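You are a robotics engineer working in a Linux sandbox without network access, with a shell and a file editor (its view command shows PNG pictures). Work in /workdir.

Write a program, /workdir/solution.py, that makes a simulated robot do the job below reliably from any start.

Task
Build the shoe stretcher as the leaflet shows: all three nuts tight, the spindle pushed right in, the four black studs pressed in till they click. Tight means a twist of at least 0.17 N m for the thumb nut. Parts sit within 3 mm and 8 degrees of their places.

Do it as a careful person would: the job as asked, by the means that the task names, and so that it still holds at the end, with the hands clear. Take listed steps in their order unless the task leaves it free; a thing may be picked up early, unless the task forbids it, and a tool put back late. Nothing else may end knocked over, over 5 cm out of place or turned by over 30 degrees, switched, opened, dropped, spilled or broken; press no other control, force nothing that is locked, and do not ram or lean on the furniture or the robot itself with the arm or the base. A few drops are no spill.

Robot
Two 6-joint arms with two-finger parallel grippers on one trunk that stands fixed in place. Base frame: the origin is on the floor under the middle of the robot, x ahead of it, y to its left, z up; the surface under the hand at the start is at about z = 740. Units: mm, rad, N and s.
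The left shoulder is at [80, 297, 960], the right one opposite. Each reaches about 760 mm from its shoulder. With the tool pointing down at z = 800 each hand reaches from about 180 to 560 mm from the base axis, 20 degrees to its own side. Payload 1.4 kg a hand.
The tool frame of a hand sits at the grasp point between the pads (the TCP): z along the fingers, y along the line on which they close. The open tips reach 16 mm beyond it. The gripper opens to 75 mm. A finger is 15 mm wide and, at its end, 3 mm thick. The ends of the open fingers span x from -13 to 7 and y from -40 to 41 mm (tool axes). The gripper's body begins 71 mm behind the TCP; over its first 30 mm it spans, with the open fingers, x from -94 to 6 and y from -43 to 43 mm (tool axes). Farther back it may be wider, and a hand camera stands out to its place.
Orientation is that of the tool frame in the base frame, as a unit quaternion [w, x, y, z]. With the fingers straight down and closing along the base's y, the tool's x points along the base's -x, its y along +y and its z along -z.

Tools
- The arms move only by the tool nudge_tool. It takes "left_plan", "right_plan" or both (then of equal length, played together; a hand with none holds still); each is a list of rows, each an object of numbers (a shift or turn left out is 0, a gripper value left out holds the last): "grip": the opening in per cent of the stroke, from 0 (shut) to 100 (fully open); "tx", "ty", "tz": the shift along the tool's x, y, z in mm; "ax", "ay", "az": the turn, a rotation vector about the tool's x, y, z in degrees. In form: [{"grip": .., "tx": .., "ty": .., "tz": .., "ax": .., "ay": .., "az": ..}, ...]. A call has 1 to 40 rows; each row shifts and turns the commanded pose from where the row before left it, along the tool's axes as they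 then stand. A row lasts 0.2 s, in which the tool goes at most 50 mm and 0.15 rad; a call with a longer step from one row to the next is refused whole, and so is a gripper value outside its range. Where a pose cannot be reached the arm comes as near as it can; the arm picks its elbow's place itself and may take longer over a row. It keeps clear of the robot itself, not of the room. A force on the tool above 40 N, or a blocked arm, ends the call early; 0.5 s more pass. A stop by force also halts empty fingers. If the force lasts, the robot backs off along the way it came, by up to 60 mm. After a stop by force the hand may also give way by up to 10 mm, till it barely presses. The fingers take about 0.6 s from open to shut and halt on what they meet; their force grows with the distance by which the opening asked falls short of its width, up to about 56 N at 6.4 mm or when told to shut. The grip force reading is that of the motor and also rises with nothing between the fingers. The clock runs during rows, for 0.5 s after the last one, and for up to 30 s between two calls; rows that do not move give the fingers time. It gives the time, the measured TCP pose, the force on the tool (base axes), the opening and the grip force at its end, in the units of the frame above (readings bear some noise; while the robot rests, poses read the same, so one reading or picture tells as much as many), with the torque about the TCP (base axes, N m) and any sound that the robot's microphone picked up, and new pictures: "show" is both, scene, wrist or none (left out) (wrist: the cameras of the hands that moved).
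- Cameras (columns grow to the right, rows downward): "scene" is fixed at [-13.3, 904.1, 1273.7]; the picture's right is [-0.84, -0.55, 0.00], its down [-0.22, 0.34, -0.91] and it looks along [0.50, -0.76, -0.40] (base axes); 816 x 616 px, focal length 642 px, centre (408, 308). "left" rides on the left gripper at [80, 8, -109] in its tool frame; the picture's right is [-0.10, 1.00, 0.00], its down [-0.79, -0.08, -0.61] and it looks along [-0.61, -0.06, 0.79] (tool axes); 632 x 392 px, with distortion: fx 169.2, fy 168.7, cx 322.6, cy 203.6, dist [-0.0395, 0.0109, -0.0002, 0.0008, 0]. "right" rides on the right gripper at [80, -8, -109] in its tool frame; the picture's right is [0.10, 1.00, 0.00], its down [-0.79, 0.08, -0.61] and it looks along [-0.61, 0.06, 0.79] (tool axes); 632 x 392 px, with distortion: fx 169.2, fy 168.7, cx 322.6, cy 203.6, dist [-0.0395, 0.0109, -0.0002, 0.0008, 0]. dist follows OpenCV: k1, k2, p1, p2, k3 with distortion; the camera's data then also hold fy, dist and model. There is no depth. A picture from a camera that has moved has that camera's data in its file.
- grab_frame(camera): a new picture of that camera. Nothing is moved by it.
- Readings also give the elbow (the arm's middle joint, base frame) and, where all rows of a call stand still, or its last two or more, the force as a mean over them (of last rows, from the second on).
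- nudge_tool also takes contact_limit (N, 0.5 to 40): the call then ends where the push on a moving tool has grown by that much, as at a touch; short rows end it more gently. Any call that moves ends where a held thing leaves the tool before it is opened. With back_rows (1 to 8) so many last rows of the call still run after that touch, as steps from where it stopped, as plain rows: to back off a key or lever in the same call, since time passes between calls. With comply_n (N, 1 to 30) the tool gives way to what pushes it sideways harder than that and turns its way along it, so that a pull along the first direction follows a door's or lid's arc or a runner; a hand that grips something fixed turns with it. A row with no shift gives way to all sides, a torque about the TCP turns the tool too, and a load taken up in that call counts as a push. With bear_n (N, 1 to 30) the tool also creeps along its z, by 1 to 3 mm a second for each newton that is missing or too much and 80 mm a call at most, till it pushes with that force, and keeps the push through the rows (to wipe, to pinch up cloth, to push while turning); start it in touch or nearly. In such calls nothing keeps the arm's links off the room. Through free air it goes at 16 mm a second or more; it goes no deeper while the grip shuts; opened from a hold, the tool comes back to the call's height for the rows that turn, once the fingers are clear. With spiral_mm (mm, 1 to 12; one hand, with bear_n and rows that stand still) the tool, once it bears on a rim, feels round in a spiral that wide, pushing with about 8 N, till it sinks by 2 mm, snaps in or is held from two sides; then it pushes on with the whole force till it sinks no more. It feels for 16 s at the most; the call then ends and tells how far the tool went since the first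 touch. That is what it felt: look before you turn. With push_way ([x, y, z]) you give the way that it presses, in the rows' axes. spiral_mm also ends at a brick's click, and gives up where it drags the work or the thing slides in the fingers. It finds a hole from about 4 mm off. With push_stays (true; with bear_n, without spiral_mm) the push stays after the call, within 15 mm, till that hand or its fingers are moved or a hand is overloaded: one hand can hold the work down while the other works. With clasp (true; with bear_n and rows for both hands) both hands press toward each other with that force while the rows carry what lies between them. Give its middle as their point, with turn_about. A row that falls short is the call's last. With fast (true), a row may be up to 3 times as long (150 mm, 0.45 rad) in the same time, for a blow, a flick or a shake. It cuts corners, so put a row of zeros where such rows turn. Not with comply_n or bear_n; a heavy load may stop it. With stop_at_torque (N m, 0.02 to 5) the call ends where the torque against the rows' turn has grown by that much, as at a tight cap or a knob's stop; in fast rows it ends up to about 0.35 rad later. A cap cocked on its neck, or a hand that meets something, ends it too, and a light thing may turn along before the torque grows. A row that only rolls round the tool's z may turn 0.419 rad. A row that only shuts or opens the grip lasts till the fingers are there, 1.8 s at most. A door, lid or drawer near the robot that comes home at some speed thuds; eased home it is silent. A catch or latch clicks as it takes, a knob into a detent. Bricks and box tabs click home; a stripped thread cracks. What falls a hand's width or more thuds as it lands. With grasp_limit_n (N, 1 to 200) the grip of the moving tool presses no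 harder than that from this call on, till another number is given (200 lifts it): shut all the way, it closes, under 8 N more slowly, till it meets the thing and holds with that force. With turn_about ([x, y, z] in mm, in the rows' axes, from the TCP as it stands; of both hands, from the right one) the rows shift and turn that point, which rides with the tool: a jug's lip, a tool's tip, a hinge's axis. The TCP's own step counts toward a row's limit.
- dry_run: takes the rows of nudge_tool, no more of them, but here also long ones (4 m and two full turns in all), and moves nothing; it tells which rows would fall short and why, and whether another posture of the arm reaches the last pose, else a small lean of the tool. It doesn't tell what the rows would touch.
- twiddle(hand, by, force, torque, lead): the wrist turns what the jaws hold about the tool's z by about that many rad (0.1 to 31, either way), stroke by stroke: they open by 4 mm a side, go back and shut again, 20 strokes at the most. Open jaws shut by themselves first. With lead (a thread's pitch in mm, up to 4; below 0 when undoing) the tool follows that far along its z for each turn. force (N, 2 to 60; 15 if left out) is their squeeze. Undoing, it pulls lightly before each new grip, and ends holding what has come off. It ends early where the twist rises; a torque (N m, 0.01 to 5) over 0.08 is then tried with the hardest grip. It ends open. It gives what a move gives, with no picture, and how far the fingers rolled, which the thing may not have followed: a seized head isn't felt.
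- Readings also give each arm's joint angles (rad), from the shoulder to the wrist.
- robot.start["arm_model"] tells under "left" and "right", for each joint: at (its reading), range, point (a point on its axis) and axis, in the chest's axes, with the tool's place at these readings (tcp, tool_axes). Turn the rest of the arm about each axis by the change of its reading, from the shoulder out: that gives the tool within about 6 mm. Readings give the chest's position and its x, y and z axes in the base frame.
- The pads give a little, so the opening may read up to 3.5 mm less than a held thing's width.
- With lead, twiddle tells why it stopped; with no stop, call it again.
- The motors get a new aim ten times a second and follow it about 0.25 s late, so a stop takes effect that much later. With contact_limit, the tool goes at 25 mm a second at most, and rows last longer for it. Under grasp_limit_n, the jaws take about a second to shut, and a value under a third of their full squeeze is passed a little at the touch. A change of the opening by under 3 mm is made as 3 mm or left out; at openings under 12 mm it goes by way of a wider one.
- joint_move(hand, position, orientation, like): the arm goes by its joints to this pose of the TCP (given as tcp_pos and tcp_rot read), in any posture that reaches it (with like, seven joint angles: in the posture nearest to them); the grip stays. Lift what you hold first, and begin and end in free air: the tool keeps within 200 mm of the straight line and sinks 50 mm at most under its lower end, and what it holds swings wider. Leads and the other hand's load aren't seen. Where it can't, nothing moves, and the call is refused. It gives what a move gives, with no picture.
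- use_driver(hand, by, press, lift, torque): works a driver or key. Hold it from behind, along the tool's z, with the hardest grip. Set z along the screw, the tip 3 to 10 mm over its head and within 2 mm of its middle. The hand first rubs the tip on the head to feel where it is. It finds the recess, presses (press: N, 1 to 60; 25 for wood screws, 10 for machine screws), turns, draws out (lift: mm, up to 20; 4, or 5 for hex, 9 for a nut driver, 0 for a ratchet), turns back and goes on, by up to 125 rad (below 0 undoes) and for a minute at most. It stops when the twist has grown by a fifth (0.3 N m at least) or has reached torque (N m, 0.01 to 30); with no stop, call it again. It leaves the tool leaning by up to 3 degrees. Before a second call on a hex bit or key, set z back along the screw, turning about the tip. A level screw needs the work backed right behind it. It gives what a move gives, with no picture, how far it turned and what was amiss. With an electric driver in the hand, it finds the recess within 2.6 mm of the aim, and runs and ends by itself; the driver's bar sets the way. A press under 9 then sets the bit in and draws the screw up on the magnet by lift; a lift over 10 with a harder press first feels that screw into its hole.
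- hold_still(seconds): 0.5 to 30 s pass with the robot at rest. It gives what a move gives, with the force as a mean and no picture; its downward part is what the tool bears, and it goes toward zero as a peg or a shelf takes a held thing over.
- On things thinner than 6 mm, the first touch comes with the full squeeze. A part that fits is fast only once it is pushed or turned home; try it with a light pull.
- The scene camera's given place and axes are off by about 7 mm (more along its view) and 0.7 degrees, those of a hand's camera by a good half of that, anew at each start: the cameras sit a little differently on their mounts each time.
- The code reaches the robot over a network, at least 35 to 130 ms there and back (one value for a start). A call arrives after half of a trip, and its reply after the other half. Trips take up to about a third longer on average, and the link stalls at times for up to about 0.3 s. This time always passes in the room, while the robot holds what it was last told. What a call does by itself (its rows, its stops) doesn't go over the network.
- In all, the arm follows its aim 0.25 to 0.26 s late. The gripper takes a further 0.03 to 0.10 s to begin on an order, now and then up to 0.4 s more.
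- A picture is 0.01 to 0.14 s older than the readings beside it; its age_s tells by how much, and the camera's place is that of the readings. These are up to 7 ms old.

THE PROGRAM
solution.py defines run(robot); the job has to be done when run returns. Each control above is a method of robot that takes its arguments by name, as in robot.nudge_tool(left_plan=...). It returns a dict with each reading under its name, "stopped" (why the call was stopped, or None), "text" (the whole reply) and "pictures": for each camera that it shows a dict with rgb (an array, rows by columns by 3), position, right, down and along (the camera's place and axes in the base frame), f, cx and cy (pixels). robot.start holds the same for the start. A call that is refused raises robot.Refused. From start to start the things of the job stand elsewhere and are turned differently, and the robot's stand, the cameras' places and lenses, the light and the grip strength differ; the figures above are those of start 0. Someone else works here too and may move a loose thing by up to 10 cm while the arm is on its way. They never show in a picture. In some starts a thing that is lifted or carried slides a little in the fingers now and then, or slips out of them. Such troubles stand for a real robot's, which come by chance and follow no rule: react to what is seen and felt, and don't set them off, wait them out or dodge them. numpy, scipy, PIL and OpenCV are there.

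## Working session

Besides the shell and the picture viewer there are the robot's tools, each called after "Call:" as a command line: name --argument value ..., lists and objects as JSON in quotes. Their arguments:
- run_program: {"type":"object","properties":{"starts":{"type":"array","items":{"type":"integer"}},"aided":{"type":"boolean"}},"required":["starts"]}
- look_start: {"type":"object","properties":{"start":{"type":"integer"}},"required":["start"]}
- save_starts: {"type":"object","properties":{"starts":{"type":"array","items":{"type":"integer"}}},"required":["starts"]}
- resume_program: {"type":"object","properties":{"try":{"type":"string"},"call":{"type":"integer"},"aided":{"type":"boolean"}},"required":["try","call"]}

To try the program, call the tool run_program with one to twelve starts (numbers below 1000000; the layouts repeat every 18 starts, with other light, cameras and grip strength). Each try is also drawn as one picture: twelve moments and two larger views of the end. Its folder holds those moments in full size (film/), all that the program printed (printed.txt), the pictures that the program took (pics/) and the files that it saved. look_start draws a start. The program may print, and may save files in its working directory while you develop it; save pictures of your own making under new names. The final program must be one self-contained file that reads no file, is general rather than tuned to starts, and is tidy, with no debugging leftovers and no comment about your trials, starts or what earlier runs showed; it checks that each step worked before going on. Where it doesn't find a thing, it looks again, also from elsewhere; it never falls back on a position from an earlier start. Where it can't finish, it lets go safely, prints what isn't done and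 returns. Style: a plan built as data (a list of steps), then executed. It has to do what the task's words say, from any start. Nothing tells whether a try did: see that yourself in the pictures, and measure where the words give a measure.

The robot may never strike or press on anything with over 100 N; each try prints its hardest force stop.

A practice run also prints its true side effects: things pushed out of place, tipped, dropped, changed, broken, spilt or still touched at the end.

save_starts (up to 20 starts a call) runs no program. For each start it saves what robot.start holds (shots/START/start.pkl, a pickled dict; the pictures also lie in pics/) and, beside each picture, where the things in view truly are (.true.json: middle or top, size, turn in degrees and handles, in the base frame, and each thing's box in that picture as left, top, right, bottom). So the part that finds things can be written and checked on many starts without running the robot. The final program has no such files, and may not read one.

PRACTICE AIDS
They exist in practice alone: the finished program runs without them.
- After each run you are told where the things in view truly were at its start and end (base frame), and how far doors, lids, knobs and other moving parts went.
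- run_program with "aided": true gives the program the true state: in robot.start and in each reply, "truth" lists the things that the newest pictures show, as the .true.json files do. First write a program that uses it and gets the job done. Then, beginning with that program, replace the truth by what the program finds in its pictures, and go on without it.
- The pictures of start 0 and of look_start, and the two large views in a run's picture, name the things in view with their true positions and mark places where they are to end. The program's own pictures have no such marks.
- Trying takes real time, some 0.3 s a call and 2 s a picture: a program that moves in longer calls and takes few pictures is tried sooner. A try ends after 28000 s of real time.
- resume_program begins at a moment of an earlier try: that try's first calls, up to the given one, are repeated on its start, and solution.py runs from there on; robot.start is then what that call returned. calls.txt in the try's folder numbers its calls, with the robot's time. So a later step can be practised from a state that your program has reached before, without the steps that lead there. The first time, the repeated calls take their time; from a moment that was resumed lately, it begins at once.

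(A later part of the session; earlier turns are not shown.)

```bash
cd /workdir/src; cat p4_world.py p5_site.py
```

```text
# ---------------------------------------------------------------- what is known

def on_table(T, degrees, mm):
    """The covariance, in the axes of T, of sliding and turning on a level surface."""
    M = np.kron(np.eye(2), T[:3, :3].T)
    return M @ scatter((0.02, 0.02, degrees), (mm, mm, 0.03)) @ M.T


class Thing:
    """A part or fixture. Its holder is a hand, the frame or, on the table, None."""

    def __init__(self, world, kind, T, doubt, holder=None):
        self.world, self.kind, self.shape = world, kind, SHAPES[kind]
        self.slot = world.spare.pop() if world.spare else world.reserve(6)
        self.score, self.credit, self.nearest = 0.0, 0.0, np.inf
        self.place(T, doubt, holder)
        world.things.append(self)

    def place(self, T, doubt, holder=None):
        self.holder, self.local = holder, inverse(holder.pose()) @ T if holder else T
        self.world.doubt[self.slot, :] = self.world.doubt[:, self.slot] = 0
        self.unsettle(doubt)

    def unsettle(self, doubt):
        self.world.doubt[self.slot, self.slot] += doubt

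    def pose(self):
        return self.holder.pose() @ self.local if self.holder else self.local

    def riders(self):
        return [thing for thing in self.world.things if thing.holder is self]

    def load(self):
        return [(rider.kind, rider.local) for rider in self.riders()]

    def middle(self):
        return carry(self.pose(), self.shape.middle)

    def sway(self):
        """How the thing moves with each unknown of the world."""
        J = self.holder.sway() if self.holder else np.zeros((6, len(self.world.doubt)))
        J[:, self.slot] += twist_map(self.pose())
        return J

    def play(self, degrees, mm):
        """The covariance of the ways in which it may have been moved."""
        if isinstance(self.holder, Arm):
            return scatter(degrees, mm / 2)
        return scatter(degrees / 4, mm / 4) if self.holder else on_table(self.pose(), degrees, mm)


class Arm:
    """An arm's readings, and the calibration that turns them into the true pose of its tool."""

    SPREAD = np.r_[[1.2 * DEG] * 5, 2.5 * DEG, [2.0] * 3, [0.25 * DEG] * 3, [1.0] * 3, np.array([0.1, 0.3, 0.4]) * DEG]
    SAG_JOINTS, SAG = (1, 3, 4), np.array([0.06, 0.45, 0.85]) * DEG
    SLACK = scatter(0.13, 0.45)

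    def __init__(self, world, name):
        self.world, self.name, self.side = world, name, SIDES[name]
        self.slot, self.slack = world.reserve(len(self.SPREAD)), world.reserve(6)
        world.doubt[self.slot, self.slot] = np.diag(self.SPREAD ** 2)
        world.doubt[self.slack, self.slack] = self.SLACK
        self.reading, self.opening, self.mount, self.tone, self.known = None, 75.0, None, None, None

    def read(self, reply):
        w, x, y, z = reply[f"{self.name}_tcp_rot"]
        reading = pose(reply[f"{self.name}_tcp_pos"], Rotation.from_quat([x, y, z, w]).as_matrix())
        if self.reading is not None:
            mm, degrees = gap_between(self.reading, reading)
            keep, world = np.exp(-0.15 * np.sqrt(mm + 3 * degrees)), self.world
            world.errors[self.slack] *= keep
            world.doubt[self.slack, :] *= keep
            world.doubt[:, self.slack] *= keep
            world.doubt[self.slack, self.slack] += (1 - keep ** 2) * self.SLACK
        self.reading, self.opening, self.known = reading, reply[f"{self.name}_gripper_width"], None
        self.force = np.array(reply[f"{self.name}_force"], float)
        self.torque = np.array(reply[f"{self.name}_ft_torque"], float)

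    def _terms(self, q):
        """The stand's pose, the joints' errors, the tool's offset and the levers of the hand's weight."""
        errors, frames = self.world.errors[self.slot], arm_chain(self.side, q)
        tilt = np.r_[self.world.errors[self.world.tilt], 0]
        stand = shift(*errors[6:9]) @ spin(tilt, 1 / DEG, arm_base(0))
        weight = carry(frames[5], -70 * Z)
        levers = np.array([np.cross(Z, weight - frames[j][:3, 3]) @ frames[j][:3, int(j < 4)] / 100
                           for j in self.SAG_JOINTS])
        offsets = errors[:6].copy()
        offsets[list(self.SAG_JOINTS)] += levers * (self.SAG + errors[15:])
        return stand, offsets, nudge(errors[9:15] + self.world.errors[self.slack]), levers

    def pose(self):
        if self.known is None:
            q = arm_joints(self.side, self.reading)
            stand, offsets, tool, levers = self._terms(q)
            frames = [stand @ F for F in arm_chain(self.side, q + offsets)]
            T, J = frames[6] @ tool, np.zeros((6, len(self.world.doubt)))
            joints = np.array([twist_map(F)[:, axis] for F, axis in zip(frames, JOINT_AXES)]).T
            J[:, self.world.tilt] = twist_map(pose(arm_base(0)))[:, :2]
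            J[:, self.slot] = np.c_[joints, np.eye(6)[:, 3:], twist_map(T), joints[:, self.SAG_JOINTS] * levers]
            J[:, self.slack] = twist_map(T)
            self.known = T, J
        return self.known[0]

    def pose_for(self, reading):
        """Where the tool truly is when the arm reads so."""
        q = arm_joints(self.side, reading)
        stand, offsets, tool, _ = self._terms(q)
        return stand @ arm_chain(self.side, q + offsets)[6] @ tool

    def play(self, mm):
        """The covariance of the tool's own error when a thing is seen so far off its place."""
        return scatter(0.03 * mm, 0.3 * mm)

    def sway(self):
        self.pose()
        return self.known[1].copy()

    def joints_for(self, tools):
        """Roughly what the joints read when the tool truly is at each of these poses."""
        stand, offsets, tool, _ = self._terms(np.array([0, 0.6, 1.7, 0.85, 0, 0]))
        return arm_joints(self.side, inverse(stand) @ tools @ inverse(tool)) - offsets

    def reading_for(self, T, force=(0, 0, 0)):
        """The command under which the tool truly is at T, while its soft joints let it push with a force."""
        stand, offsets, tool, _ = self._terms(arm_joints(self.side, T))
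        q = arm_joints(self.side, inverse(stand) @ T @ inverse(tool)) - offsets
        *frames, end = arm_chain(self.side, q)
        torques = [np.cross(end[:3, 3] - F[:3, 3], force) @ F[:3, axis] for F, axis in zip(frames, JOINT_AXES)]
        return arm_chain(self.side, q + torques / STIFFNESS)[6]

    def bodies(self, T=None):
        T = self.pose() if T is None else T
        return [(FINGERS[s], T @ shift(y=s * self.opening / 2)) for s in FINGERS] + [(PALM, T)]

    def find_mount(self, picture):
        """Where the camera sits on the hand, from the outline of the open fingers."""
        view = View(picture)
        view.pose = inverse(self.reading) @ view.pose
        level = np.log(view.image).mean(2)
        view.colours = np.dstack([level < np.median(level[330:380, 300:350]) + 0.45] * HOLE).astype(np.float32)
        *fingers, palm = self.bodies(np.eye(4))
        both = Shape([(carry(T, corners), BLACK) for shape, T in fingers for corners in shape.corners], crease=179)
        lever = twist_map(view.pose)
        doubt = lever @ scatter(0.25, 3.5) @ lever.T
        T = view.search(view.outline(both, np.eye(4), [palm]), np.eye(4), doubt)
        self.mount = inverse(view.refine(both, T, doubt, [palm], (3, 2, 1.5, 1.5))) @ view.pose


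class World:
    """A Kalman filter over the errors of both arms and the poses of all things."""

    MATCH, FIND = 0.5, 0.55

    def __init__(self):
        self.errors, self.doubt, self.spare = np.zeros(0), np.zeros((0, 0)), []
        self.arms, self.things, self.loads, self.lost, self.clicked = [], [], dict(HOLDERS), [], False
        self.tilt = self.reserve(2)
        self.doubt[self.tilt, self.tilt] = np.eye(2) * DEG ** 2

    def reserve(self, count):
        self.errors, self.doubt = np.pad(self.errors, (0, count)), np.pad(self.doubt, (0, count))
        for arm in self.arms:
            arm.known = None
        return slice(len(self.errors) - count, len(self.errors))

    def named(self, kind):
        return [thing for thing in self.things if thing.kind == kind]

    def forget(self, thing):
        if thing.kind in HOLDERS and len(self.named(thing.kind)) == 1:
            self.loads[thing.kind] = thing.load()
        for rider in thing.riders():
            self.forget(rider)
        self.things.remove(thing)
        self.spare.append(thing.slot)

    def lose(self, thing):
        """Forgets a thing, and notes where to look for it."""
        self.lost.append(thing.middle())
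        self.forget(thing)

    def bodies(self, but=None):
        return [(thing.shape, thing.pose()) for thing in self.things if not but or but not in (thing, thing.holder)]

    def screens(self, but=None):
        return [body for arm in self.arms for body in arm.bodies()] + self.bodies(but)

    def view(self, arm, picture):
        view = View(picture)
        view.pose = arm.pose() @ arm.mount
        if arm.tone is None:
            arm.tone = view.table_tone()
        view.sort_colours(arm.tone)
        return view

    def track(self, arm, view, thing, plays=(3, 10)):
        """Fits a thing to a picture and learns from it. True: seen; False: not there; None: out of sight."""
        T, screens, shape = thing.pose(), self.screens(thing), thing.shape.laden(thing.load())
        outline = view.outline(shape, T, screens)
        if outline.rim.sum() < 12:
            return None
        J = twist_map(inverse(T)) @ (thing.sway() - arm.sway())
        M, best = twist_map(inverse(T) @ arm.pose()), (-1, 0, T, 0)
        for play, search in [(0, False), (0, True)] + [(play, True) for play in plays]:
            doubt = 2 * J @ self.doubt @ J.T + scatter(0.15, 0.2)
            doubt += (thing.play(play, play) + M @ arm.play(play) @ M.T) * bool(play)
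            found = view.refine(shape, view.search(outline, T, doubt) if search else T, doubt, screens)
            fitted = view.outline(shape, found, screens)
            odds = 0.35 + 0.6 * np.exp(-0.5 * norm(np.divide(gap_between(T, found), (4, 6))) ** 2) if search else 1
            if odds * view.support(fitted) > best[0]:
                best = (odds * view.support(fitted), view.agreement(fitted), found, play)
            if best[1] > self.MATCH + 0.2:
                break
        _, thing.score, found, play = best
        if thing.score < self.MATCH:
            return False
        if play:
            thing.unsettle(thing.play(play, play))
            self.doubt[arm.slack, arm.slack] += arm.play(play) * (thing.holder is not arm)
        self.learn_laden(arm, view, thing, found)
        return True

    def choose(self, arm, view, thing, poses, doubt):
        """Puts a thing at the first of the poses, or at one that the picture bears out clearly better; False if none."""
        screens, shape = self.screens(thing), thing.shape.laden(thing.load())
        fits = [view.refine(shape, view.search(view.outline(shape, T, screens), T, doubt, 4, 150), doubt, screens)
                for T in poses]
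        outlines = [view.outline(shape, T, screens) for T in fits]
        best = int(np.argmax([view.support(outline) * (0.8 if k else 1) for k, outline in enumerate(outlines)]))
        thing.score = view.agreement(outlines[best])
        if thing.score > self.MATCH:
            thing.place(poses[best], doubt, thing.holder)
            self.learn_laden(arm, view, thing, fits[best])
        return thing.score > self.MATCH

    def learn_laden(self, arm, view, thing, found):
        """Learns from a thing and from the best seen of those that ride on it."""
        if not thing.riders():
            return self.learn(arm, view, thing, found)
        moved, fits = found @ inverse(thing.pose()), []
        for member in [thing, *thing.riders()]:
            screens = [body for a in self.arms for body in a.bodies()]
            screens += [(t.shape, moved @ t.pose() if thing in (t, t.holder) else t.pose())
                        for t in self.things if t is not member]
            T = view.refine(member.shape, moved @ member.pose(), scatter(0.4, 0.5), screens, (1.5, 1.5))
            outline = view.outline(member.shape, T, screens)
            if view.agreement(outline) > self.MATCH:
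                fits.append((-outline.rim.sum(), len(fits), member, inverse(view.pose) @ T))
        for _, _, member, seen in sorted(fits)[:4]:
            self.learn(arm, view, member, view.pose @ seen)

    def learn(self, arm, view, thing, found):
        """Takes in that the picture shows a thing at the pose found."""
        T, shape = thing.pose(), thing.shape
        J = twist_map(inverse(T)) @ (thing.sway() - arm.sway())
        pixel = norm(T[:3, 3] - view.pose[:3, 3]) / view.focal[0]
        screens = self.screens(thing) + [(rider.shape, found @ rider.local) for rider in thing.riders()]
        H, g = view.evidence(view.outline(shape, found, screens), 1.5, found)
        soften = np.linalg.inv(np.eye(6) + H @ scatter(0.2 * pixel / shape.radius / DEG, 0.1 * pixel))
        H, g = soften @ H, soften @ (g + H @ move_of(inverse(T) @ found))
        expected = J @ self.doubt @ J.T
        gain = np.linalg.inv(np.eye(6) + H @ expected)
        if (gain @ g) @ expected @ (gain @ g) > 30:
            thing.unsettle(thing.play(3, 3))
            gain = np.linalg.inv(np.eye(6) + H @ J @ self.doubt @ J.T)
        reach = self.doubt @ J.T
        self.doubt -= reach @ gain @ H @ reach.T
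        self.doubt = (self.doubt + self.doubt.T) / 2
        change = reach @ gain @ g
        self.errors += change
        for other in self.things:
            other.local = other.local @ nudge(change[other.slot])
        for other in self.arms:
            other.known = None
        view.pose = arm.pose() @ arm.mount

    def observe(self, arm, view, kinds, fallen=False, area=None):
        """Follows the known things in a picture, corrects those of these kinds that were mistaken, adds new ones."""
        def distance(T):
            return norm(T[:3, 3] - view.pose[:3, 3])

        def rate(thing, score):
            thing.credit = 0.7 * thing.credit + (score - 0.42) * min(1.5, 300 / distance(thing.pose()))
            if score > self.FIND:
                thing.nearest = min(thing.nearest, distance(thing.pose()))

        for thing in sorted(self.things, key=lambda t: distance(t.pose()) / t.shape.radius):
            thing.score = 0.0
            if thing.kind in LOOKS and distance(thing.pose()) < 600 and not thing.holder:
                seen = self.track(arm, view, thing, ())
                if seen or (seen is False and view.share_shown(thing.shape, thing.pose(), self.screens(thing)) > 0.8):
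                    rate(thing, thing.score)
        open_to_doubt = [t for t in self.things if t.kind in kinds and not t.holder and (
            t.score < self.MATCH or (t.kind not in HOLDERS and distance(t.pose()) < 1.1 * t.nearest))]
        settled = [t for t in self.things if t not in open_to_doubt and t.holder not in open_to_doubt]
        for score, kind, guess, found, doubt in list(self.discover(arm, view, kinds, settled, fallen, area)):
            shape = SHAPES[kind]
            rivals = [t for t in open_to_doubt if t in self.things and norm(t.middle() - carry(found, shape.middle)) < 22]
            same = [t for t in rivals if t.kind == kind and t.score > self.MATCH
                    and gap_between(shape.alike(found, t.pose()), t.pose())[1] < 15]
            if same or any(score < t.score + 0.04 or (distance(found) > 1.3 * t.nearest and t.credit > score - 0.42)
                           for t in rivals):
                continue
            for rival in rivals:
                self.forget(rival)
            thing = Thing(self, kind, guess, on_table(guess, 30, 50) + doubt)
            for load, place in self.loads.get(kind, ()):
                Thing(self, load, guess @ place, scatter(0.5, 0.6), thing)
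            self.learn(arm, view, thing, found)
            rate(thing, score)
        for kind in kinds:
            ranked = sorted(self.named(kind), key=lambda t: (not t.holder, -t.credit))
            for k, thing in enumerate(ranked):
                if not thing.holder and (k >= COUNTS[kind] or thing.credit < -0.15):
                    self.forget(thing)

    def discover(self, arm, view, kinds, settled, fallen=False, area=None):
        """What the picture shows of these kinds besides the settled things: score, kind, guess, fit and doubt."""
        screens = [body for a in self.arms for body in a.bodies()] + [(t.shape, t.pose()) for t in settled]
        shapes = {kind: SHAPES[kind].laden(self.loads.get(kind)) for kind in kinds}
        for colour in sorted({LOOKS[kind].colour for kind in kinds}):
            akin = {WOOD: (BRASS, 0.9), BRASS: (WOOD, 0.75), BLUE: (WOOD, bool(self.loads["frame"]))}.get(colour, (0, 0))
            field = view.colours[..., colour] + akin[1] * view.colours[..., akin[0]]
            field = 2 * field - 1 + sum(view.colours[..., c] for c in (BLACK, RED) if c != colour)
            for _ in range(2):
                free = 1 - cv2.dilate(paint([p for body in screens for p in view.patches(*body)], view.size), None)
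                before = len(screens)
                for blob in view.blobs(colour, free, area):
                    guesses = [(kind, T) for kind, shape in shapes.items() if LOOKS[kind].colour == colour
                               for T in view.best_guesses(LOOKS[kind], shape, fallen, field * free, blob)]
                    for doubt in (scatter(0.15, 0.2), scatter(5, 1.5))[:1 + fallen]:
                        fits = [(*self.try_out(arm, view, shapes[kind], T, doubt, screens), kind, T) for kind, T in guesses]
                        score, T, kind, guess = max(fits, key=lambda fit: fit[0], default=(0, 0, 0, 0))
                        if score > self.FIND and all(norm(S[:3, 3] - T[:3, 3]) > 18 for _, S in screens):
                            screens.append((shapes[kind], T))
                            yield score, kind, guess, T, doubt
                            break
                if len(screens) == before:
                    break

    def try_out(self, arm, view, shape, guess, doubt, screens):
        J = twist_map(inverse(guess)) @ arm.sway()
        doubt = doubt + J @ self.doubt @ J.T + on_table(guess, 5, 0.03 * shape.radius + 2)
        T = view.refine(shape, view.search(view.outline(shape, guess, screens), guess, doubt, 4, 150), doubt, screens)
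        score = view.agreement(view.outline(shape, T, screens))
        return score * min(1, view.share_shown(shape, T, screens) + 0.3), T


# ---------------------------------------------------------------- the table as a map

CELL, MAP_CORNER, MAP_SIZE = 2.5, np.array([-150.0, -850.0]), np.array([520, 680])
MAP_POINTS = np.moveaxis(np.indices(MAP_SIZE), 0, 2) * CELL + MAP_CORNER
PLATFORM_EDGE, PLATFORM_TOP = 172, 878


def lookup(chart, points):
    cells = np.clip(np.rint((points[..., :2] - MAP_CORNER) / CELL).astype(int), 0, MAP_SIZE - 1)
    return chart[cells[..., 0], cells[..., 1]]


def widen(chart, mm):
    size = 2 * round(mm / CELL) + 1
    return cv2.dilate(chart, cv2.getStructuringElement(cv2.MORPH_ELLIPSE, (size, size)))


def room_in(mask):
    """For each cell of a mask, the distance to its border."""
    return cv2.distanceTransform(mask.astype(np.uint8), cv2.DIST_L2, 5) * CELL


def relief(bodies):
    """The height of whatever is uppermost in each cell: the table, the robot's stand or one of the bodies."""
    chart = np.where(MAP_POINTS[..., 0] < PLATFORM_EDGE, PLATFORM_TOP, TABLE).astype(np.float32)
    for shape, T in bodies:
        for corners, planes in zip(shape.corners, shape.planes):
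            cells = (carry(T, corners)[:, :2] - MAP_CORNER) / CELL
            window = tuple(slice(max(int(a), 0), max(int(b) + 2, 0)) for a, b in zip(cells.min(0), cells.max(0)))
            a, b, c, d = (planes @ inverse(T)).T
            depth = -(MAP_POINTS[window] @ [a, b] + d) + 0.4 * CELL * np.hypot(a, b)
            top = np.where(c > 0, depth / np.maximum(c, 1e-6), np.inf).min(2)
            bottom = np.where(c <= 0, depth / np.minimum(c, -1e-6), -np.inf).max(2)
            chart[window] = np.maximum(chart[window], np.where(top > bottom, top, TABLE))
    return chart


def chart_colour(views, colour):
    """For each cell of the table's plane, the most that any of the views shows of a colour there."""
    points = np.dstack([MAP_POINTS, np.full(MAP_SIZE, TABLE)])
    return np.max([view.chart(view.colours[..., colour].copy(), points) for view in views], axis=0)


def table_room(bare):
    """How far each cell lies inside the edges of the table."""
    mask = cv2.morphologyEx((bare > 0.6).astype(np.uint8), cv2.MORPH_OPEN, np.ones((13, 13)))
    outline = max(cv2.findContours(mask, cv2.RETR_EXTERNAL, cv2.CHAIN_APPROX_SIMPLE)[0], key=cv2.contourArea)
    return room_in(paint([cv2.convexHull(outline)], MAP_SIZE[::-1]))


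def leaflet_pose(bare, white):
    """The leaflet's lower edge is where a white strip of its width rises from bare table."""
    along, ends = np.arange(-200, 201, 20), (-240, -225, 225, 240)
    sheet = np.array([(x, y, 0) for x in along for y in (8, 16, 24)])
    around = np.array([(x, y, 0) for x in along for y in (-8, -16)] + [(x, y, 0) for x in ends for y in (4, 12, 20)] * 2)
    places, contrast, best = MAP_POINTS[260:460:2, 200:480:2].reshape(-1, 1, 2), white - bare, (-1, None)
    for yaw in range(-124, -54, 4):
        inner, outer = (lookup(contrast, places + carry(spin(Z, yaw), points)[:, :2]) for points in (sheet, around))
        score = inner.mean(1) - np.minimum(outer, 0).mean(1) - 2 * np.maximum(outer, 0).mean(1)
        if score.max() > best[0]:
            best = (score.max(), flat(*places[score.argmax(), 0], yaw))
    return best[1] if best[0] > 0.8 else None
```

```bash
cd /workdir/src; cat p6_plan.py p7_hand.py
```

```text
# ---------------------------------------------------------------- planning

FINGER_PROBES = np.vstack([thin(FINGERS[1].points[FINGERS[1].points[:, 2] > -8], 5), thin(FINGERS[1].points, 16)])
BODY_PROBES = np.vstack([PALM.vertices, CAMERA.vertices, thin(np.vstack([PALM.points, CAMERA.points]), 36)])
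PAD_PROBES = np.array([(x, 0, z) for z in range(-12, 16, 3) for x in np.linspace(7, -6.7 - 0.75 * (14.5 - z), 5)])
JOINT_MARGIN = np.array([0.1, 0.1, 0.15, 0.06, 0.06, 0.1])
HOVER, STOP_COST = 45, 2.0


def finger_probes(opening):
    one = FINGER_PROBES + np.asarray(opening)[..., None, None] * Y / 2
    return np.concatenate([one, one * (1, -1, 1)], axis=-2)


def carry_each(poses, points):
    return points @ poses[..., :3, :3].swapaxes(-1, -2) + poses[..., None, :3, 3]


class Terrain:
    """Height maps of the work area: as it is, and widened by a small and a large margin."""

    def __init__(self, bodies):
        chart = relief(bodies)
        self.charts = [chart, widen(chart, 2.5), widen(chart, 10)]

    def depth(self, margin, poses, points):
        """How far the points, carried by each of the poses, reach into the terrain."""
        points = carry_each(poses, points)
        return (lookup(self.charts[margin], points) - points[..., 2]).max(-1)

    def cost(self, margin, tools, openings):
        """Infinite where the hand would touch something, and small where it would come close."""
        fingers = finger_probes(openings)
        blocked = (self.depth(margin, tools, fingers) > 0) | (self.depth(2, tools, BODY_PROBES) > -3)
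        return np.where(blocked, np.inf, 0.4 * (self.depth(margin + 1, tools, fingers) > 0))


def reach_cost(arm, tools):
    """Infinite where the arm cannot take the tool or meets its own camera, and small where a joint is near its limit."""
    q = arm.joints_for(tools)
    slack = np.minimum(q - JOINT_LOW, JOINT_HIGH - q) - JOINT_MARGIN
    camera = carry_each(tools, CAMERA.balls[0][0][None])[..., 0, :] - arm_base(arm.side)
    upper = np.stack([np.cos(q[..., 0]) * np.sin(q[..., 1]), np.sin(q[..., 0]) * np.sin(q[..., 1]), np.cos(q[..., 1])], -1)
    room = norm(camera - upper * np.clip((camera * upper).sum(-1, keepdims=True), -60, UPPER_ARM))
    return np.where((slack.min(-1) < 0) | (room < 115), np.inf, 0.5 * (np.clip(1 - slack / 0.25, 0, 1) ** 2).sum(-1))


@dataclass
class Pinch:
    """Where the fingers can close on a part: the point between them, and the direction in which they close."""
    point: tuple
    across: np.ndarray
    width: float
    cost: float = 0.0
    fits: bool = True


def toe_pinches(side):
    return [Pinch((-53, 1.2 * side, 13), Y, 25.4), Pinch((-60, 0.8 * side, 14), Y, 24.6, 0.5),
            Pinch((-9, 4.3 * side, 25), Y, 27.7, 0.8, False), Pinch((22, -0.5 * side, 17), Y, 40.7, 0.4, False),
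            Pinch((44, -4 * side, 11), Y, 33.8, 1.5, False), Pinch((-30, -6 * side, 18.3), Z, 36.7, 0.8, False),
            Pinch((14, -8 * side, 16), Z, 32.3, 0.5, False)]


PINCHES = {
    "frame": [Pinch((27, 0, 40), Y, 53.8), Pinch((-3, 0, 3.3), Y, 17.9), Pinch((-50, 0, 3.3), Y, 17.9, 1.0)]
    + [Pinch((27, y, 40), spin(Z, yaw)[:3, 0], 5.8, 1.0) for y in (24, -24) for yaw in range(0, 180, 30)],
    "left toe": toe_pinches(1),
    "right toe": toe_pinches(-1),
    "heel": [Pinch((0, 0, 20), X, 35.2), Pinch((6, 0, 20), Y, 49.2, 0.3)],
    "wedge": [Pinch((-5, 0, 34.2), Y, 23.6), Pinch((-5, 0, 24), Y, 23.6, 0, False), Pinch((0, 0, 24), X, 26.5, 0.5, False)],
    "bearing": [Pinch((0, 0, 26.6), Y, 19.6), Pinch((0, 0, 26.6), X, 21.6, 0.3),
                Pinch((0, 0, 15), Y, 19.6, 0, False), Pinch((0, 0, 15), X, 21.6, 0, False)],
    "link": [Pinch((0, 0, 3), X, 23.6), Pinch((0, 0, 3), Y, 63.8, 0.8)],
    "nut": [Pinch((0, 0, 10.5), Y, 22.6), Pinch((0, 0, 6.5), Y, 22.6, 0.5, False)],
    "stud": [Pinch((0, 0, 15.3), Y, 15.6), Pinch((0, 0, 10), Y, 15.6, 0.5, False)],
    "spindle": [Pinch((-15, 0, -2), Y, 7.7), Pinch((20, 0, -2), Y, 7.7, 0.5, False),
                Pinch((60, 0, -2), Y, 7.7, 1.5, False)],
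}
HANDLE = Pinch((-104, 0, -5), Y, 24.4)
GRIP = [("tool", float, (4, 4)), ("square", float, (4, 4)), ("width", float), ("cost", float), ("fits", bool)]
SKEWS = list(itertools.product(range(-45, 46, 15), range(-30, 31, 15)))


def combine(*choices):
    """All products of one pose from each list of (pose, cost) choices, with the sums of their costs."""
    poses, costs = np.eye(4)[None], np.zeros(1)
    for options in choices:
        poses = (poses[:, None] @ np.array([T for T, _ in options])).reshape(-1, 4, 4)
        costs = np.add.outer(costs, [cost for _, cost in options]).ravel()
    return poses, costs


def grips_on(kind, pinches, yaw=0, lean=0):
    """Tool poses in a part's axes. A skewed grip is turned and leant off the square one that it closes to."""
    shape, grips = SHAPES[kind], []
    twins = shape.twins()[:12] if shape.axis is Z else shape.twins() if shape.axis is X else [np.eye(4)]
    rest = ([(spin(Z, 0), 0), (spin(Z, 180), 0)], [(shift(z=-10), 0), (shift(z=-13.5), 0.6)])
    tilts = [(spin(Y, tilt), 0) for tilt in range(-180, 180, 10)]
    for pinch in pinches:
        at = [(twin @ pose(pinch.point), pinch.cost) for twin in twins]
        facing = [(pose(turn=Rotation.align_vectors([pinch.across], [Y])[0].as_matrix()) @ DOWN, 0)]
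        square, _ = combine(at, facing, tilts, *rest)
        pads = carry_each(square, np.vstack([PAD_PROBES + s * (pinch.width / 2 + 1.5) * Y for s in (1, -1)]))
        free = ~np.any([(pads @ planes[:, :3].T + planes[:, 3]).max(-1).min(-1) < 0 for planes in shape.planes], axis=0)
        tools, costs = combine(at, [(spin(Z, yaw), (yaw / 25) ** 2)], facing, tilts, [(spin(X, lean), (lean / 15) ** 2)], *rest)
        grips += [(tools[k], square[k], pinch.width, costs[k], pinch.fits) for k in np.flatnonzero(free)]
    return np.rec.array(grips, dtype=GRIP)


class Routes:
    """The ways to bring a thing to a goal, at once or by way of stops on the table.

    A goal is a list of poses that the thing passes in one grip; without goals, any stop will do that leaves it upright.
    """

    def __init__(self, job, thing, goals, grips=None):
        self.job, self.thing, self.goals = job, thing, goals
        self.terrain = job.terrain(but=thing)
        self.grips = grips_on(thing.kind, PINCHES[thing.kind]) if grips is None else grips

    def costs(self, T, grips, terrain, margin, spare, strict=30):
        """For each hand and each grip, the cost of holding the thing at a pose."""
        tools = T @ grips.tool
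        slant = np.arccos(np.clip(-tools[:, 2, 2], -1, 1)) / DEG
        costs = np.full((2, len(tools)), np.inf)
        use = np.flatnonzero(slant < 66)
        for k, hand in enumerate(self.job.hands):
            costs[k, use] = np.maximum(reach_cost(hand, tools[use]), reach_cost(hand, shift(z=30) @ tools[use]))
        use = np.flatnonzero(np.isfinite(costs).any(0))
        costs[:, use] += terrain.cost(margin, tools[use], np.minimum(grips.width[use] + spare, 75))
        return costs + 0.5 * (slant / strict) ** 2

    def to_goals(self, grips):
        """For each goal, hand and grip, the cost of finishing there."""
        if not self.goals:
            return np.full((1, 2, len(grips)), np.inf)
        strict = 30 if self.thing.kind == "frame" else 15
        costs = [np.max([self.costs(T, grips, self.terrain, 0, 7, strict) for T in goal], axis=0) for goal in self.goals]
        return np.where(grips.fits, costs, np.inf)

    def to_stops(self, grips):
        return np.array([self.costs(T, grips, self.terrain, 1, 14) for T in self.stops]) + self.stop_costs[:, None, None]

    @cached_property
    def free_places(self):
        shape, ups, as_is = self.thing.shape, LOOKS[self.thing.kind].rests, self.thing.pose()[2, :3]
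        ups = ups[:1] if as_is @ ups[0] > 0.8 else ups + (as_is,) * int(np.max(np.array(ups) @ as_is) < 0.98)
        room = np.minimum(room_in((self.terrain.charts[0] <= TABLE) & ~self.job.reserved), self.job.table - 15)
        spots, places = np.mgrid[260:540:10, -330:331:10].reshape(2, -1).T, []
        for (k, up), yaw in itertools.product(enumerate(ups), range(0, 360, 30)):
            rest = spin(Z, yaw) @ shape.lying(up)
            clear = lookup(room, spots[:, None] + thin(carry(rest, shape.probes)[:, :2], 8)).min(1)
            for anchor in ((420, 220), (420, -220), (340, 0)):
                best = np.argmax(np.minimum(clear, 40) - 0.15 * norm(spots - anchor) - 99 * (clear < 10))
                cost = max(0, 1 - clear[best] / 35) + (up is as_is) * (20 if self.thing.kind == "stud" else 3)
                if clear[best] >= 10:
                    places.append((shift(*spots[best], TABLE) @ rest, cost, k == 0))
        if not places:
            raise Trouble(f"there is no free place for the {self.thing.kind}")
        return [np.array(column) for column in zip(*places)]

    stops = property(lambda self: self.free_places[0])
    stop_costs = property(lambda self: self.free_places[1])

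    @cached_property
    def onward(self):
        """For each stop, the cost from there on; for each hand and grip, the same while it holds the thing."""
        at_stops, holding = self.to_stops(self.grips), self.to_goals(self.grips).min(0)
        for _ in range(3):
            from_stop = (at_stops + holding + self.grips.cost).min((1, 2)) + STOP_COST
            from_stop[self.free_places[2] & (not self.goals)] = 0
            holding = np.minimum(holding, (at_stops + from_stop[:, None, None]).min(0))
        return from_stop, holding

    def first(self):
        """The hand, the grip and the opening with which to begin."""
        T, terrain = self.thing.pose(), self.job.terrain()

        def best(grips, spares, later):
            costs = np.array([self.costs(T, grips, terrain, 1, spare) + 0.25 * k for k, spare in enumerate(spares)])
            costs += later + grips.cost
            for spare in range(6, max(spares), 10):
                costs[np.array(spares) > spare] += np.where(np.isinf(self.costs(T, grips, self.terrain, 0, spare)), np.inf, 0)
            k, side, index = np.unravel_index(np.argmin(costs + self.job.whim(costs.shape[1:])), costs.shape)
            return costs[k, side, index], self.job.hands[side], grips[index], min(grips.width[index] + spares[k], 75)

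        cost, *choice = best(self.grips, (24, 16, 10), self.to_goals(self.grips).min(0))
        if cost > STOP_COST:
            cost, *choice = best(self.grips, (24, 16, 10), self.onward[1])
        if np.isinf(cost) and not self.job.on_frame(self.thing):
            cost, *choice = min((best(grips_on(self.thing.kind, PINCHES[self.thing.kind], *skew), (50, 30), self.onward[1])
                                 for skew in SKEWS), key=lambda option: option[0])
        if np.isinf(cost):
            raise Trouble(f"there is no way to bring the {self.thing.kind}")
        return choice

    def next(self, hand):
        """Where to take the thing, as it now lies in the hand: a goal, or a stop with None for the goal."""
        held = np.rec.array([(inverse(self.thing.local),) * 2 + (hand.opening + 1, 0, hand.fits)], dtype=GRIP)
        side = self.job.hands.index(hand)
        direct = self.to_goals(held)[:, side, 0]
        if direct.min() > STOP_COST:
            by_stop = self.to_stops(held)[:, side, 0] + np.minimum(self.onward[0], 50)
            if by_stop.min() < direct.min():
                return None, self.stops[by_stop.argmin()]
        if np.isinf(direct.min()):
            raise Trouble(f"there is nowhere to take the {self.thing.kind}")
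        return self.goals[direct.argmin()], None


# ---------------------------------------------------------------- moving

class Hand(Arm):
    """Moves one arm. Goals are true poses; the aim is the commanded pose, in the arm's own reckoning."""

    def __init__(self, world, name, robot):
        super().__init__(world, name)
        self.robot, self.load, self.fits, self.parked, self.creep = robot, None, False, False, 0
        self.take_in(robot.start)
        self.read(robot.start)
        self.aim = self.reading
        self.find_mount(robot.start["pictures"][name])

    def take_in(self, reply):
        self.text, self.joints = reply.get("text") or "", reply[f"{self.name}_joint angles"]

    def call(self, control, aim, **options):
        """Uses a control of the robot to get to an aim. False if the move was stopped or fell short."""
        try:
            reply = getattr(self.robot, control)(**options)
        except self.robot.Refused as refusal:
            raise Trouble(f"the robot refused a move: {refusal}") from None
        self.take_in(reply)
        for arm in self.world.arms:
            arm.read(reply)
        self.world.clicked |= bool(re.search("heard.*(snap|click)", self.text))
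        done = not reply["stopped"] and "out of reach" not in self.text
        self.aim, self.creep = (aim, self.creep + 1) if done else (self.reading, np.inf)
        if self.load and ("left the tool" in self.text or self.opening < 1.5):
            raise Trouble(f"the {self.drop().kind} slipped out")
        return done

    def drop(self):
        """Notes that the hand no longer has its load."""
        thing, self.load = self.load, None
        self.world.lose(thing)
        return thing

    def reset_aim(self):
        """The command creeps from call to call and is only roughly known after a stop; a joint move sets it anew."""
        if self.creep > 4:
            with contextlib.suppress(Trouble):
                self.call("joint_move", self.aim, hand=self.name, position=self.aim[:3, 3].tolist(), like=list(self.joints),
                          orientation=np.roll(Rotation.from_matrix(self.aim[:3, :3]).as_quat(), 1).tolist())
                self.creep = 0

    def rows(self, aims, pace, degrees_a_row):
        """Rows that lead through the aims, each with the aim at which it ends."""
        here = self.aim
        for aim in aims:
            mm, degrees = gap_between(here, aim)
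            swing = np.abs(arm_joints(self.side, aim) - arm_joints(self.side, here))[:3].max() / (0.02 + pace / 350)
            count, start = max(1, int(np.ceil(max(mm / pace, degrees / degrees_a_row, swing) - 1e-6))), here
            for k in range(1, count + 1):
                there = blend(start, aim, k / count)
                move = move_of(inverse(here) @ there) / np.repeat([DEG, 1], 3)
                yield dict(zip(("ax", "ay", "az", "tx", "ty", "tz"), move.round(4).tolist())), there
                here = there

    def drive(self, aims, pace, opening=None, **options):
        """Goes through aims at so many mm a row. False if it was stopped on the way."""
        steps = list(self.rows(aims, pace, 24 if options.get("fast") else min(8.4, pace / 2)))
        if opening is not None:
            steps[0][0]["grip"] = float(np.clip(opening / 0.75, 0, 100))
        for first in range(0, len(steps), 40):
            part = steps[first:first + 40]
            if not self.call("nudge_tool", part[-1][1], **{f"{self.name}_plan": [row for row, _ in part]}, **options):
                return False
        return True

    def go(self, goals, pace, opening=None, force=(0, 0, 0), **options):
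        return self.drive([self.reading_for(T, force) for T in goals], pace, opening, **options)

    def ease(self, goal, pace):
        """Goes on down to a goal, allowing for how far the tool now trails its command sideways."""
        lag = np.clip(self.aim[:3, 3] - self.reading[:3, 3], -2, 2) * (0.8, 0.8, 0)
        return self.drive([shift(*lag) @ self.reading_for(goal)], pace)

    def rise(self, mm, pace=14):
        self.drive([shift(z=mm) @ self.aim], pace)

    def grip(self, opening):
        self.drive([self.aim], 1, opening)

    def sweep(self, A, B):
        """Poses from A to B along which the joints turn evenly and the height changes evenly."""
        qa, qb = arm_joints(self.side, A), arm_joints(self.side, B)
        count = int(max(np.abs(qb - qa).max() / 0.068, gap_between(A, B)[0] / 18)) + 1
        path = np.array([arm_chain(self.side, q)[6] for q in np.linspace(qa, qb, count + 1)])
        path[:, 2, 3] = np.linspace(A[2, 3], B[2, 3], count + 1)
        path[0], path[-1] = A, B
        return path

    def drawn_in(self, T):
        """The tool upright and near the shoulder, on the same bearing and with the same roll."""
        q = arm_joints(self.side, T)
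        place = arm_base(self.side) + (360 * np.cos(q[0]), 360 * np.sin(q[0]), -110)
        return tool_pose(place, (q[0] + np.clip(q[5], -1.6, 1.6)) / DEG)

    def path_to(self, goal, terrain, opening, roundabout):
        """A path that keeps the hand and its load above the terrain, and above low things that it does not show."""
        here, paths = self.pose(), []
        margin, floor = (13, 32) if self.load else (24, 48)
        points = [finger_probes(opening), finger_probes(self.opening), BODY_PROBES]
        points += [carry(self.load.local, self.load.shape.laden(self.load.load()).probes)] if self.load else []
        points = np.vstack(points)
        for stations in ([here, self.drawn_in(here), self.drawn_in(goal), goal], [here, goal])[:2 - roundabout]:
            path = np.vstack([self.sweep(A, B) for A, B in zip(stations, stations[1:])])
            needed = np.maximum(terrain.depth(2, path, points) + margin + 30 * bool(self.world.lost), 0)
            apart = np.abs(np.arange(len(path))[:, None] - np.arange(len(path)))
            low = TABLE + floor - carry_each(path, points)[..., 2].min(1)
            needed = np.maximum(needed, low * (np.minimum(apart[0], apart[-1]) > 2))
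            lifts = (needed - 8 * np.maximum(apart - 2, 0)).max(1).clip(0)
            path[:, 2, 3] += lifts
            q = arm_joints(self.side, path)
            beyond = np.maximum(JOINT_LOW - q, q - JOINT_HIGH).clip(0).max()
            path = [path[0]] * (1 + (lifts[0] > 8)) + [*path[2:-1:2]] + [path[-1]] * (1 + (lifts[-1] > 8)) + [goal]
            paths.append((len(path) + lifts.max() / 5 + 500 * beyond, path))
        return min(paths, key=lambda entry: entry[0])[1]

    def travel(self, goal, terrain, opening=None):
        self.parked = False
        for attempt in range(3):
            self.reset_aim()
            path = self.path_to(goal, terrain, self.opening if opening is None else opening, attempt > 0)
            if self.go(path, 45, opening) or gap_between(self.pose(), goal)[0] < 12:
                return
        raise Trouble(f"the {self.name} hand did not get to its goal")

    def snapshot(self):
        return self.world.view(self, self.robot.grab_frame(camera=self.name)["pictures"][self.name])

    def look(self, *wanted):
        """Updates the things near the camera; tells for each wanted one whether it is about where it should be."""
        world, view = self.world, self.snapshot()
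        near = [(norm(t.middle() - view.pose[:3, 3]), t) for t in world.things
                if t.kind in LOOKS and not t.holder and t not in wanted and view.inside(view.project(t.middle()))]
        for distance, thing in sorted(near, key=lambda entry: entry[0] / np.sqrt(entry[1].shape.radius))[:4]:
            if distance < 400:
                world.track(self, view, thing, ())
        for thing in wanted:
            thing.unsettle(thing.play(0.3, 0.5))
        self.view = view
        return [world.track(self, view, thing) for thing in wanted]
```

```bash
cd /workdir/src; cat p8_job.py
```

```text
# ---------------------------------------------------------------- the bench

SURVEY = (((400, 120, 920), -15, 20), ((450, 380, 920), 10, 28), ((330, 300, 900), 0, 8))
FIXTURES, PARTS = ("leaflet", "board", "rack"), [kind for kind in LOOKS if kind not in ("board", "rack")]
WORK_ZONE, SPINDLE_LANE = np.array([(-118, -50), (152, 50)]), np.array([(-372, -24), (-110, 24)])


def outside(box_corners, points):
    """How far points lie outside a rectangle."""
    return np.maximum(box_corners[0] - points[..., :2], points[..., :2] - box_corners[1]).max(-1)


class Bench:
    """Finds the things on the table, takes them and puts them down."""

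    def __init__(self, robot):
        self.world = World()
        self.hands = self.world.arms = [Hand(self.world, name, robot) for name in SIDES]
        self.table, self.reserved = None, np.zeros(MAP_SIZE, bool)
        self.setbacks, self.dice = 0, np.random.default_rng(0)

    def whim(self, size):
        """After a setback, a random addition to the costs makes the next attempt a different one."""
        return self.dice.random(size) * 0.6 * self.setbacks

    def terrain(self, but=None):
        return Terrain(self.world.bodies(but))

    def park(self, hand):
        if not hand.parked:
            hand.travel(tool_pose((230, 500 * hand.side, 950), 40 * hand.side), self.terrain(hand.load))
            hand.parked = True

    def move(self, hand, goal, opening=None):
        for other in self.hands:
            if other is not hand:
                self.park(other)
        hand.travel(goal, self.terrain(hand.load), opening)

    def survey_poses(self):
        return [(hand, tool_pose((x, y * hand.side, z), yaw * hand.side, tilt))
                for hand in self.hands for (x, y, z), yaw, tilt in SURVEY]

    def survey(self):
        """Looks over the table from both sides, and charts its edges and the leaflet."""
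        shots = []
        for hand, T in self.survey_poses():
            self.move(hand, T, 75)
            shots.append((hand, hand.reading, hand.snapshot()))
            self.world.observe(hand, shots[-1][2], [kind for kind in LOOKS if kind not in ("link", "spindle", "stud")])
            shots[-1][2].blurred.clear()
        for hand, reading, view in shots:
            view.pose = hand.pose_for(reading) @ hand.mount
        bare, white = (chart_colour([view for _, _, view in shots], colour) for colour in (BARE, WHITE))
        self.table, leaflet = table_room(bare), leaflet_pose(bare, white)
        if leaflet is not None and not self.world.named("leaflet"):
            Thing(self.world, "leaflet", leaflet @ shift(y=-8), scatter(0, 0))
        self.complete()

    def viewpoints(self, spot, count):
        """Hands and tool poses from which a spot is seen well, from different sides."""
        terrain, options, chosen = self.terrain(), [], []
        for hand, turn, tilt, far in itertools.product(self.hands, range(-90, 91, 30), (0, 15, 30, 45), (115, 170)):
            bearing = np.arctan2(*(spot - arm_base(hand.side))[1::-1]) / DEG
            T = tool_pose((*spot[:2], TABLE + 15), bearing + turn, tilt) @ shift(-30, 0, -far)
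            if terrain.depth(2, T, np.vstack([finger_probes(75), BODY_PROBES])) < -20 and not hand.load:
                options.append((reach_cost(hand, T) + abs(turn) / 90 + abs(tilt - 15) / 40 + far / 200, hand, T))
        for cost, hand, T in sorted(options, key=lambda option: option[0]):
            if np.isfinite(cost) and len(chosen) < count and all(gap_between(T, S)[1] > 50 for _, S in chosen):
                chosen.append((hand, T))
        return chosen

    def missing(self):
        """The kinds to look for: parts that are unaccounted for, or what they lie on."""
        world = self.world
        holders = [kind for kind in HOLDERS if not world.named(kind) and (world.loads[kind] or kind == "frame")]
        riding = [kind for holder in holders for kind, _ in world.loads[holder]]
        return holders + [kind for kind in PARTS[1:] if len(world.named(kind)) + riding.count(kind) < COUNTS[kind]]

    def lookouts(self):
        """Where to look from: around the places where things were lost, then all over the table."""
        for spot in self.world.lost:
            yield from ((*viewpoint, (spot, 220)) for viewpoint in self.viewpoints(spot, 3))
        for x, y in ((380, 0), (380, -260), (380, 260), (620, -250), (620, 0), (620, 250), (620, 470), (240, 130),
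                     (240, -130), (350, 470), (400, -470)):
            yield from ((*viewpoint, None) for viewpoint in self.viewpoints(np.array([x, y, TABLE]), 1))
        yield from ((*viewpoint, None) for viewpoint in self.survey_poses())

    def complete(self):
        """Looks around until every part is accounted for."""
        lookouts = self.lookouts()
        while self.missing():
            hand, T, area = next(lookouts, (None, None, None))
            if not hand:
                raise Trouble(f"not found: {', '.join(self.missing())}")
            self.move(hand, T, 75)
            view = hand.snapshot()
            self.world.observe(hand, view, self.look_alikes(*self.missing()), area=area)
            if self.missing() and self.world.lost:
                self.world.observe(hand, view, self.missing(), True, area)
        self.world.lost.clear()

    def look_alikes(self, *kinds):
        """These kinds, and the loose parts that may have been taken for them."""
        colours = {LOOKS[kind].colour for kind in kinds}
        return sorted({*kinds, *(t.kind for t in self.world.things
                                 if t.kind in PARTS and not t.holder and LOOKS[t.kind].colour in colours)})

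    def confirm(self, hand, thing):
        """Looks at a thing that is about to be taken; True if it is what and where it was thought to be."""
        world, before = self.world, thing.pose()
        seen = hand.look(*filter(None, [thing.holder]), thing)
        if thing.holder and seen[0] is False and not seen[-1]:
            world.lose(thing.holder)
        elif not thing.holder and thing.kind != "frame" and (not seen[-1] or thing.nearest > 240):
            world.observe(hand, hand.view, self.look_alikes(thing.kind), before[2, 2] < 0.9, (thing.middle(), 140))
        if thing in world.things and not seen[-1]:
            world.lose(thing)
        return thing in world.things and np.all(np.array(gap_between(before, thing.pose())) < (14, 8))

    def grasp(self, hand, thing, grip):
        """From above the grip, goes down and closes."""
        hand.go([shift(z=9) @ thing.pose() @ grip.tool], 14)
        if hand.look(thing) == [False] and thing.score < 0.3:
            self.world.lose(thing)
            raise Trouble(f"the {thing.kind} has been moved")
        tool = thing.pose() @ grip.tool
        hand.ease(shift(z=-1.5) @ tool, 4)
        if hand.pose()[2, 3] > tool[2, 3] + 4:
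            raise Trouble(f"the fingers did not get down beside the {thing.kind}")
        hand.grip(0)
        widths = [grip.width] if np.allclose(grip.tool, grip.square) else [pinch.width for pinch in PINCHES[thing.kind]]
        if not min(widths) - 4 < hand.opening + 1 < max(widths) + 4:
            raise Trouble(f"the fingers did not close properly on the {thing.kind}")
        thing.place(thing.pose(), scatter(2, 1.5), hand)
        hand.load, hand.fits = thing, grip.fits

    def lift(self, hand, grip):
        """Lifts what was grasped and sees how it lies in the fingers, which square and centre it between them."""
        thing, square = hand.load, inverse(grip.square)
        if thing.kind == "bearing" and (hand.opening > 20.4) != (grip.width > 20.4):
            square, thing.local = square @ spin(Z, 90), thing.local @ spin(Z, 90)
        hand.rise(22, 8)
        if np.allclose(grip.tool, grip.square):
            local = nudge(move_of(thing.local @ inverse(square)) * (0, 1, 0, 1, 0, 1)) @ square
            lever = twist_map(inverse(local))
            thing.place(hand.pose() @ local, lever @ scatter((1.5, 0.7, 2), 0.7) @ lever.T, hand)
            hand.look(thing)
        else:
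            hand.look()
            poses = [blend(hand.pose() @ square, thing.pose(), share) for share in (0, 0.3, 0.6, 1)]
            if not self.world.choose(hand, hand.view, thing, poses, scatter(3, 2)):
                self.world.track(hand, hand.view, thing, (10, 20))

    def take(self, find, goals):
        """Picks up the thing that find names, in a grip that leads on to one of the goals. Gives the hand."""
        for _ in range(5):
            self.complete()
            thing = find()
            hand, grip, opening = Routes(self, thing, goals()).first()
            self.move(hand, self.above(hand, thing.pose() @ grip.tool), opening)
            if self.confirm(hand, thing):
                self.grasp(hand, thing, grip)
                self.lift(hand, grip)
                return hand
        raise Trouble("a part was not where it had been seen")

    @staticmethod
    def above(hand, tool):
        """The pose from which to look at a grip."""
        return shift(z=HOVER if np.isfinite(reach_cost(hand, shift(z=HOVER) @ tool)) else 30) @ tool

    def bring(self, find, goals):
        """Takes a thing, by way of stops if need be, until a hand holds it so that it can go to one of the goals."""
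        for _ in range(7):
            hand = next((hand for hand in self.hands if hand.load), None) or self.take(find, goals)
            goal, stop = Routes(self, hand.load, goals()).next(hand)
            if goal:
                return hand, goal
            self.set_down(hand, stop)
            if not goals():
                return None, None
        raise Trouble("a part could not be brought round")

    def put_away(self):
        """Sets down whatever is held."""
        if any(hand.load for hand in self.hands):
            self.bring(None, list)

    def set_down(self, hand, T):
        thing = hand.load
        self.move(hand, shift(z=15) @ T @ inverse(thing.local))
        hand.look(thing)
        hand.go([shift(z=-3.5) @ T @ inverse(thing.local)], 4)
        T = shift(*(thing.middle() - carry(T, thing.shape.middle))[:2]) @ T
        self.let_go(hand, 14)
        thing.place(T, on_table(T, 2, 1.5) + scatter(3, 0.3) * (T[2, 2] < 0.99))
        if hand.look(thing) == [False]:
            self.world.lose(thing)

    def let_go(self, hand, spare):
        """Opens the fingers by so much and rises clear; the load stays where it is."""
        thing, hand.load = hand.load, None
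        if thing:
            thing.place(thing.pose(), scatter(1, 1))
        hand.grip(hand.opening + spare)
        hand.rise(max(mm for mm in (20, 35, 50) if mm == 20 or np.isfinite(reach_cost(hand, shift(z=mm) @ hand.pose()))))

    def recover(self):
        """After a setback, raises the hands. After every second one, a load is set down to be taken afresh."""
        for hand in self.hands:
            if hand.load:
                hand.rise(35, 5)
            elif not hand.parked:
                self.let_go(hand, 12)
        if self.setbacks % 2 == 0 and not any(hand.load and hand.load.kind == "stud" for hand in self.hands):
            self.put_away()

    def withdraw(self):
        """Lets go of everything and takes the hands clear."""
        for action in (self.recover, self.put_away, *(lambda hand=hand: self.park(hand) for hand in self.hands)):
            try:
                action()
            except Trouble as trouble:
                print(f"While withdrawing: {trouble}.")

    def choose_site(self):
        """Where the frame is to lie: in easy reach, with a free lane for the spindle and few parts in the way."""
        frame = self.world.named("frame")[0]
        sites = np.array([frame.pose()] + [flat(x, y, yaw) for x in range(280, 461, 10) for y in range(-130, 131, 10)
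                                           for yaw in range(-122, -57, 8)])
        yaws = np.arctan2(sites[:, 1, 0], sites[:, 0, 0]) / DEG
        cost = (norm(sites[:, :2, 3] - (350, 0)) / 90) ** 2 + ((yaws + 90) / 30) ** 2 + self.whim(len(sites))
        cost[0] -= 1.5
        spots = carry_each(sites, np.array([(-90, 13, 0), (27, 24, 0), (27, -24, 0), (112, 16, 0), (112, -16, 0),
                                            (-260, 0, 0), (-150, 0, 0)]))
        reach = np.array([norm((spots - arm_base(side))[..., :2]) for side in SIDES.values()])
        cost += 0.1 * np.maximum(reach - 465, 240 - reach).min(0).clip(0).sum(1) + 0.1 * (280 - spots[..., 0].min(1)).clip(0)
        corners = carry_each(sites, np.array(box(*WORK_ZONE.T.ravel(), 0, 0)))
        cost += 0.3 * (25 - lookup(self.table, corners).min(1)).clip(0)
        back, gaps = np.linalg.inv(sites), {}
        for thing in self.world.things:
            if thing is not frame and not thing.holder:
                points = carry(thing.pose(), thing.shape.laden(thing.load()).probes)
                points = carry_each(back, thin(points[points[:, 2] < TABLE + 60] * (1, 1, 0), 8))
                gap = gaps[thing] = outside(WORK_ZONE, points).min(1)
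                if thing.kind in FIXTURES:
                    gap = np.minimum(gap, outside(SPINDLE_LANE, points).min(1))
                    cost += 0.03 * (35 - gap).clip(0) + 2 * (8 - gap).clip(0)
                else:
                    cost += np.where(gap < 14, 2.5, 0.04 * (40 - gap).clip(0))
        return sites[cost.argmin()]

    def lay_frame(self):
        """Clears a site and lays the frame there."""
        self.put_away()
        self.complete()
        site = self.choose_site()
        self.reserved = outside(WORK_ZONE, carry(inverse(site), np.dstack([MAP_POINTS, np.zeros(MAP_SIZE)]))) < 10

        def in_the_way():
            return next((t for t in self.world.things if t.kind in PARTS[1:] and not t.holder and outside(
                WORK_ZONE, carry(inverse(site) @ t.pose(), t.shape.probes)).min() < 12), None)

        while in_the_way():
            thing = in_the_way()
            self.bring(lambda: self.nearest(thing.kind, thing.middle()), list)
        if np.any(np.array(gap_between(self.frame().pose(), site)) > (8, 6)):
            reserved, self.reserved = self.reserved, np.zeros(MAP_SIZE, bool)
            hand, _ = self.bring(self.frame, lambda: [[site]])
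            self.set_down(hand, site)
            self.reserved = reserved
            self.complete()
        if np.any(np.array(gap_between(self.frame().pose(), site)) > (25, 15)):
            raise Trouble("the frame is not at its site")

    def frame(self):
        return self.world.named("frame")[0]

    def on_frame(self, thing):
        return thing.kind != "frame" and outside(WORK_ZONE, carry(inverse(self.frame().pose()), thing.middle())) < -15

    def nearest(self, kind, spot):
        """Of the parts of a kind that are not yet built in, the nearest to a spot."""
        loose = [t for t in self.world.named(kind) if t.holder not in self.world.named("frame")]
        return min(loose, key=lambda t: norm(t.middle() - spot))
```

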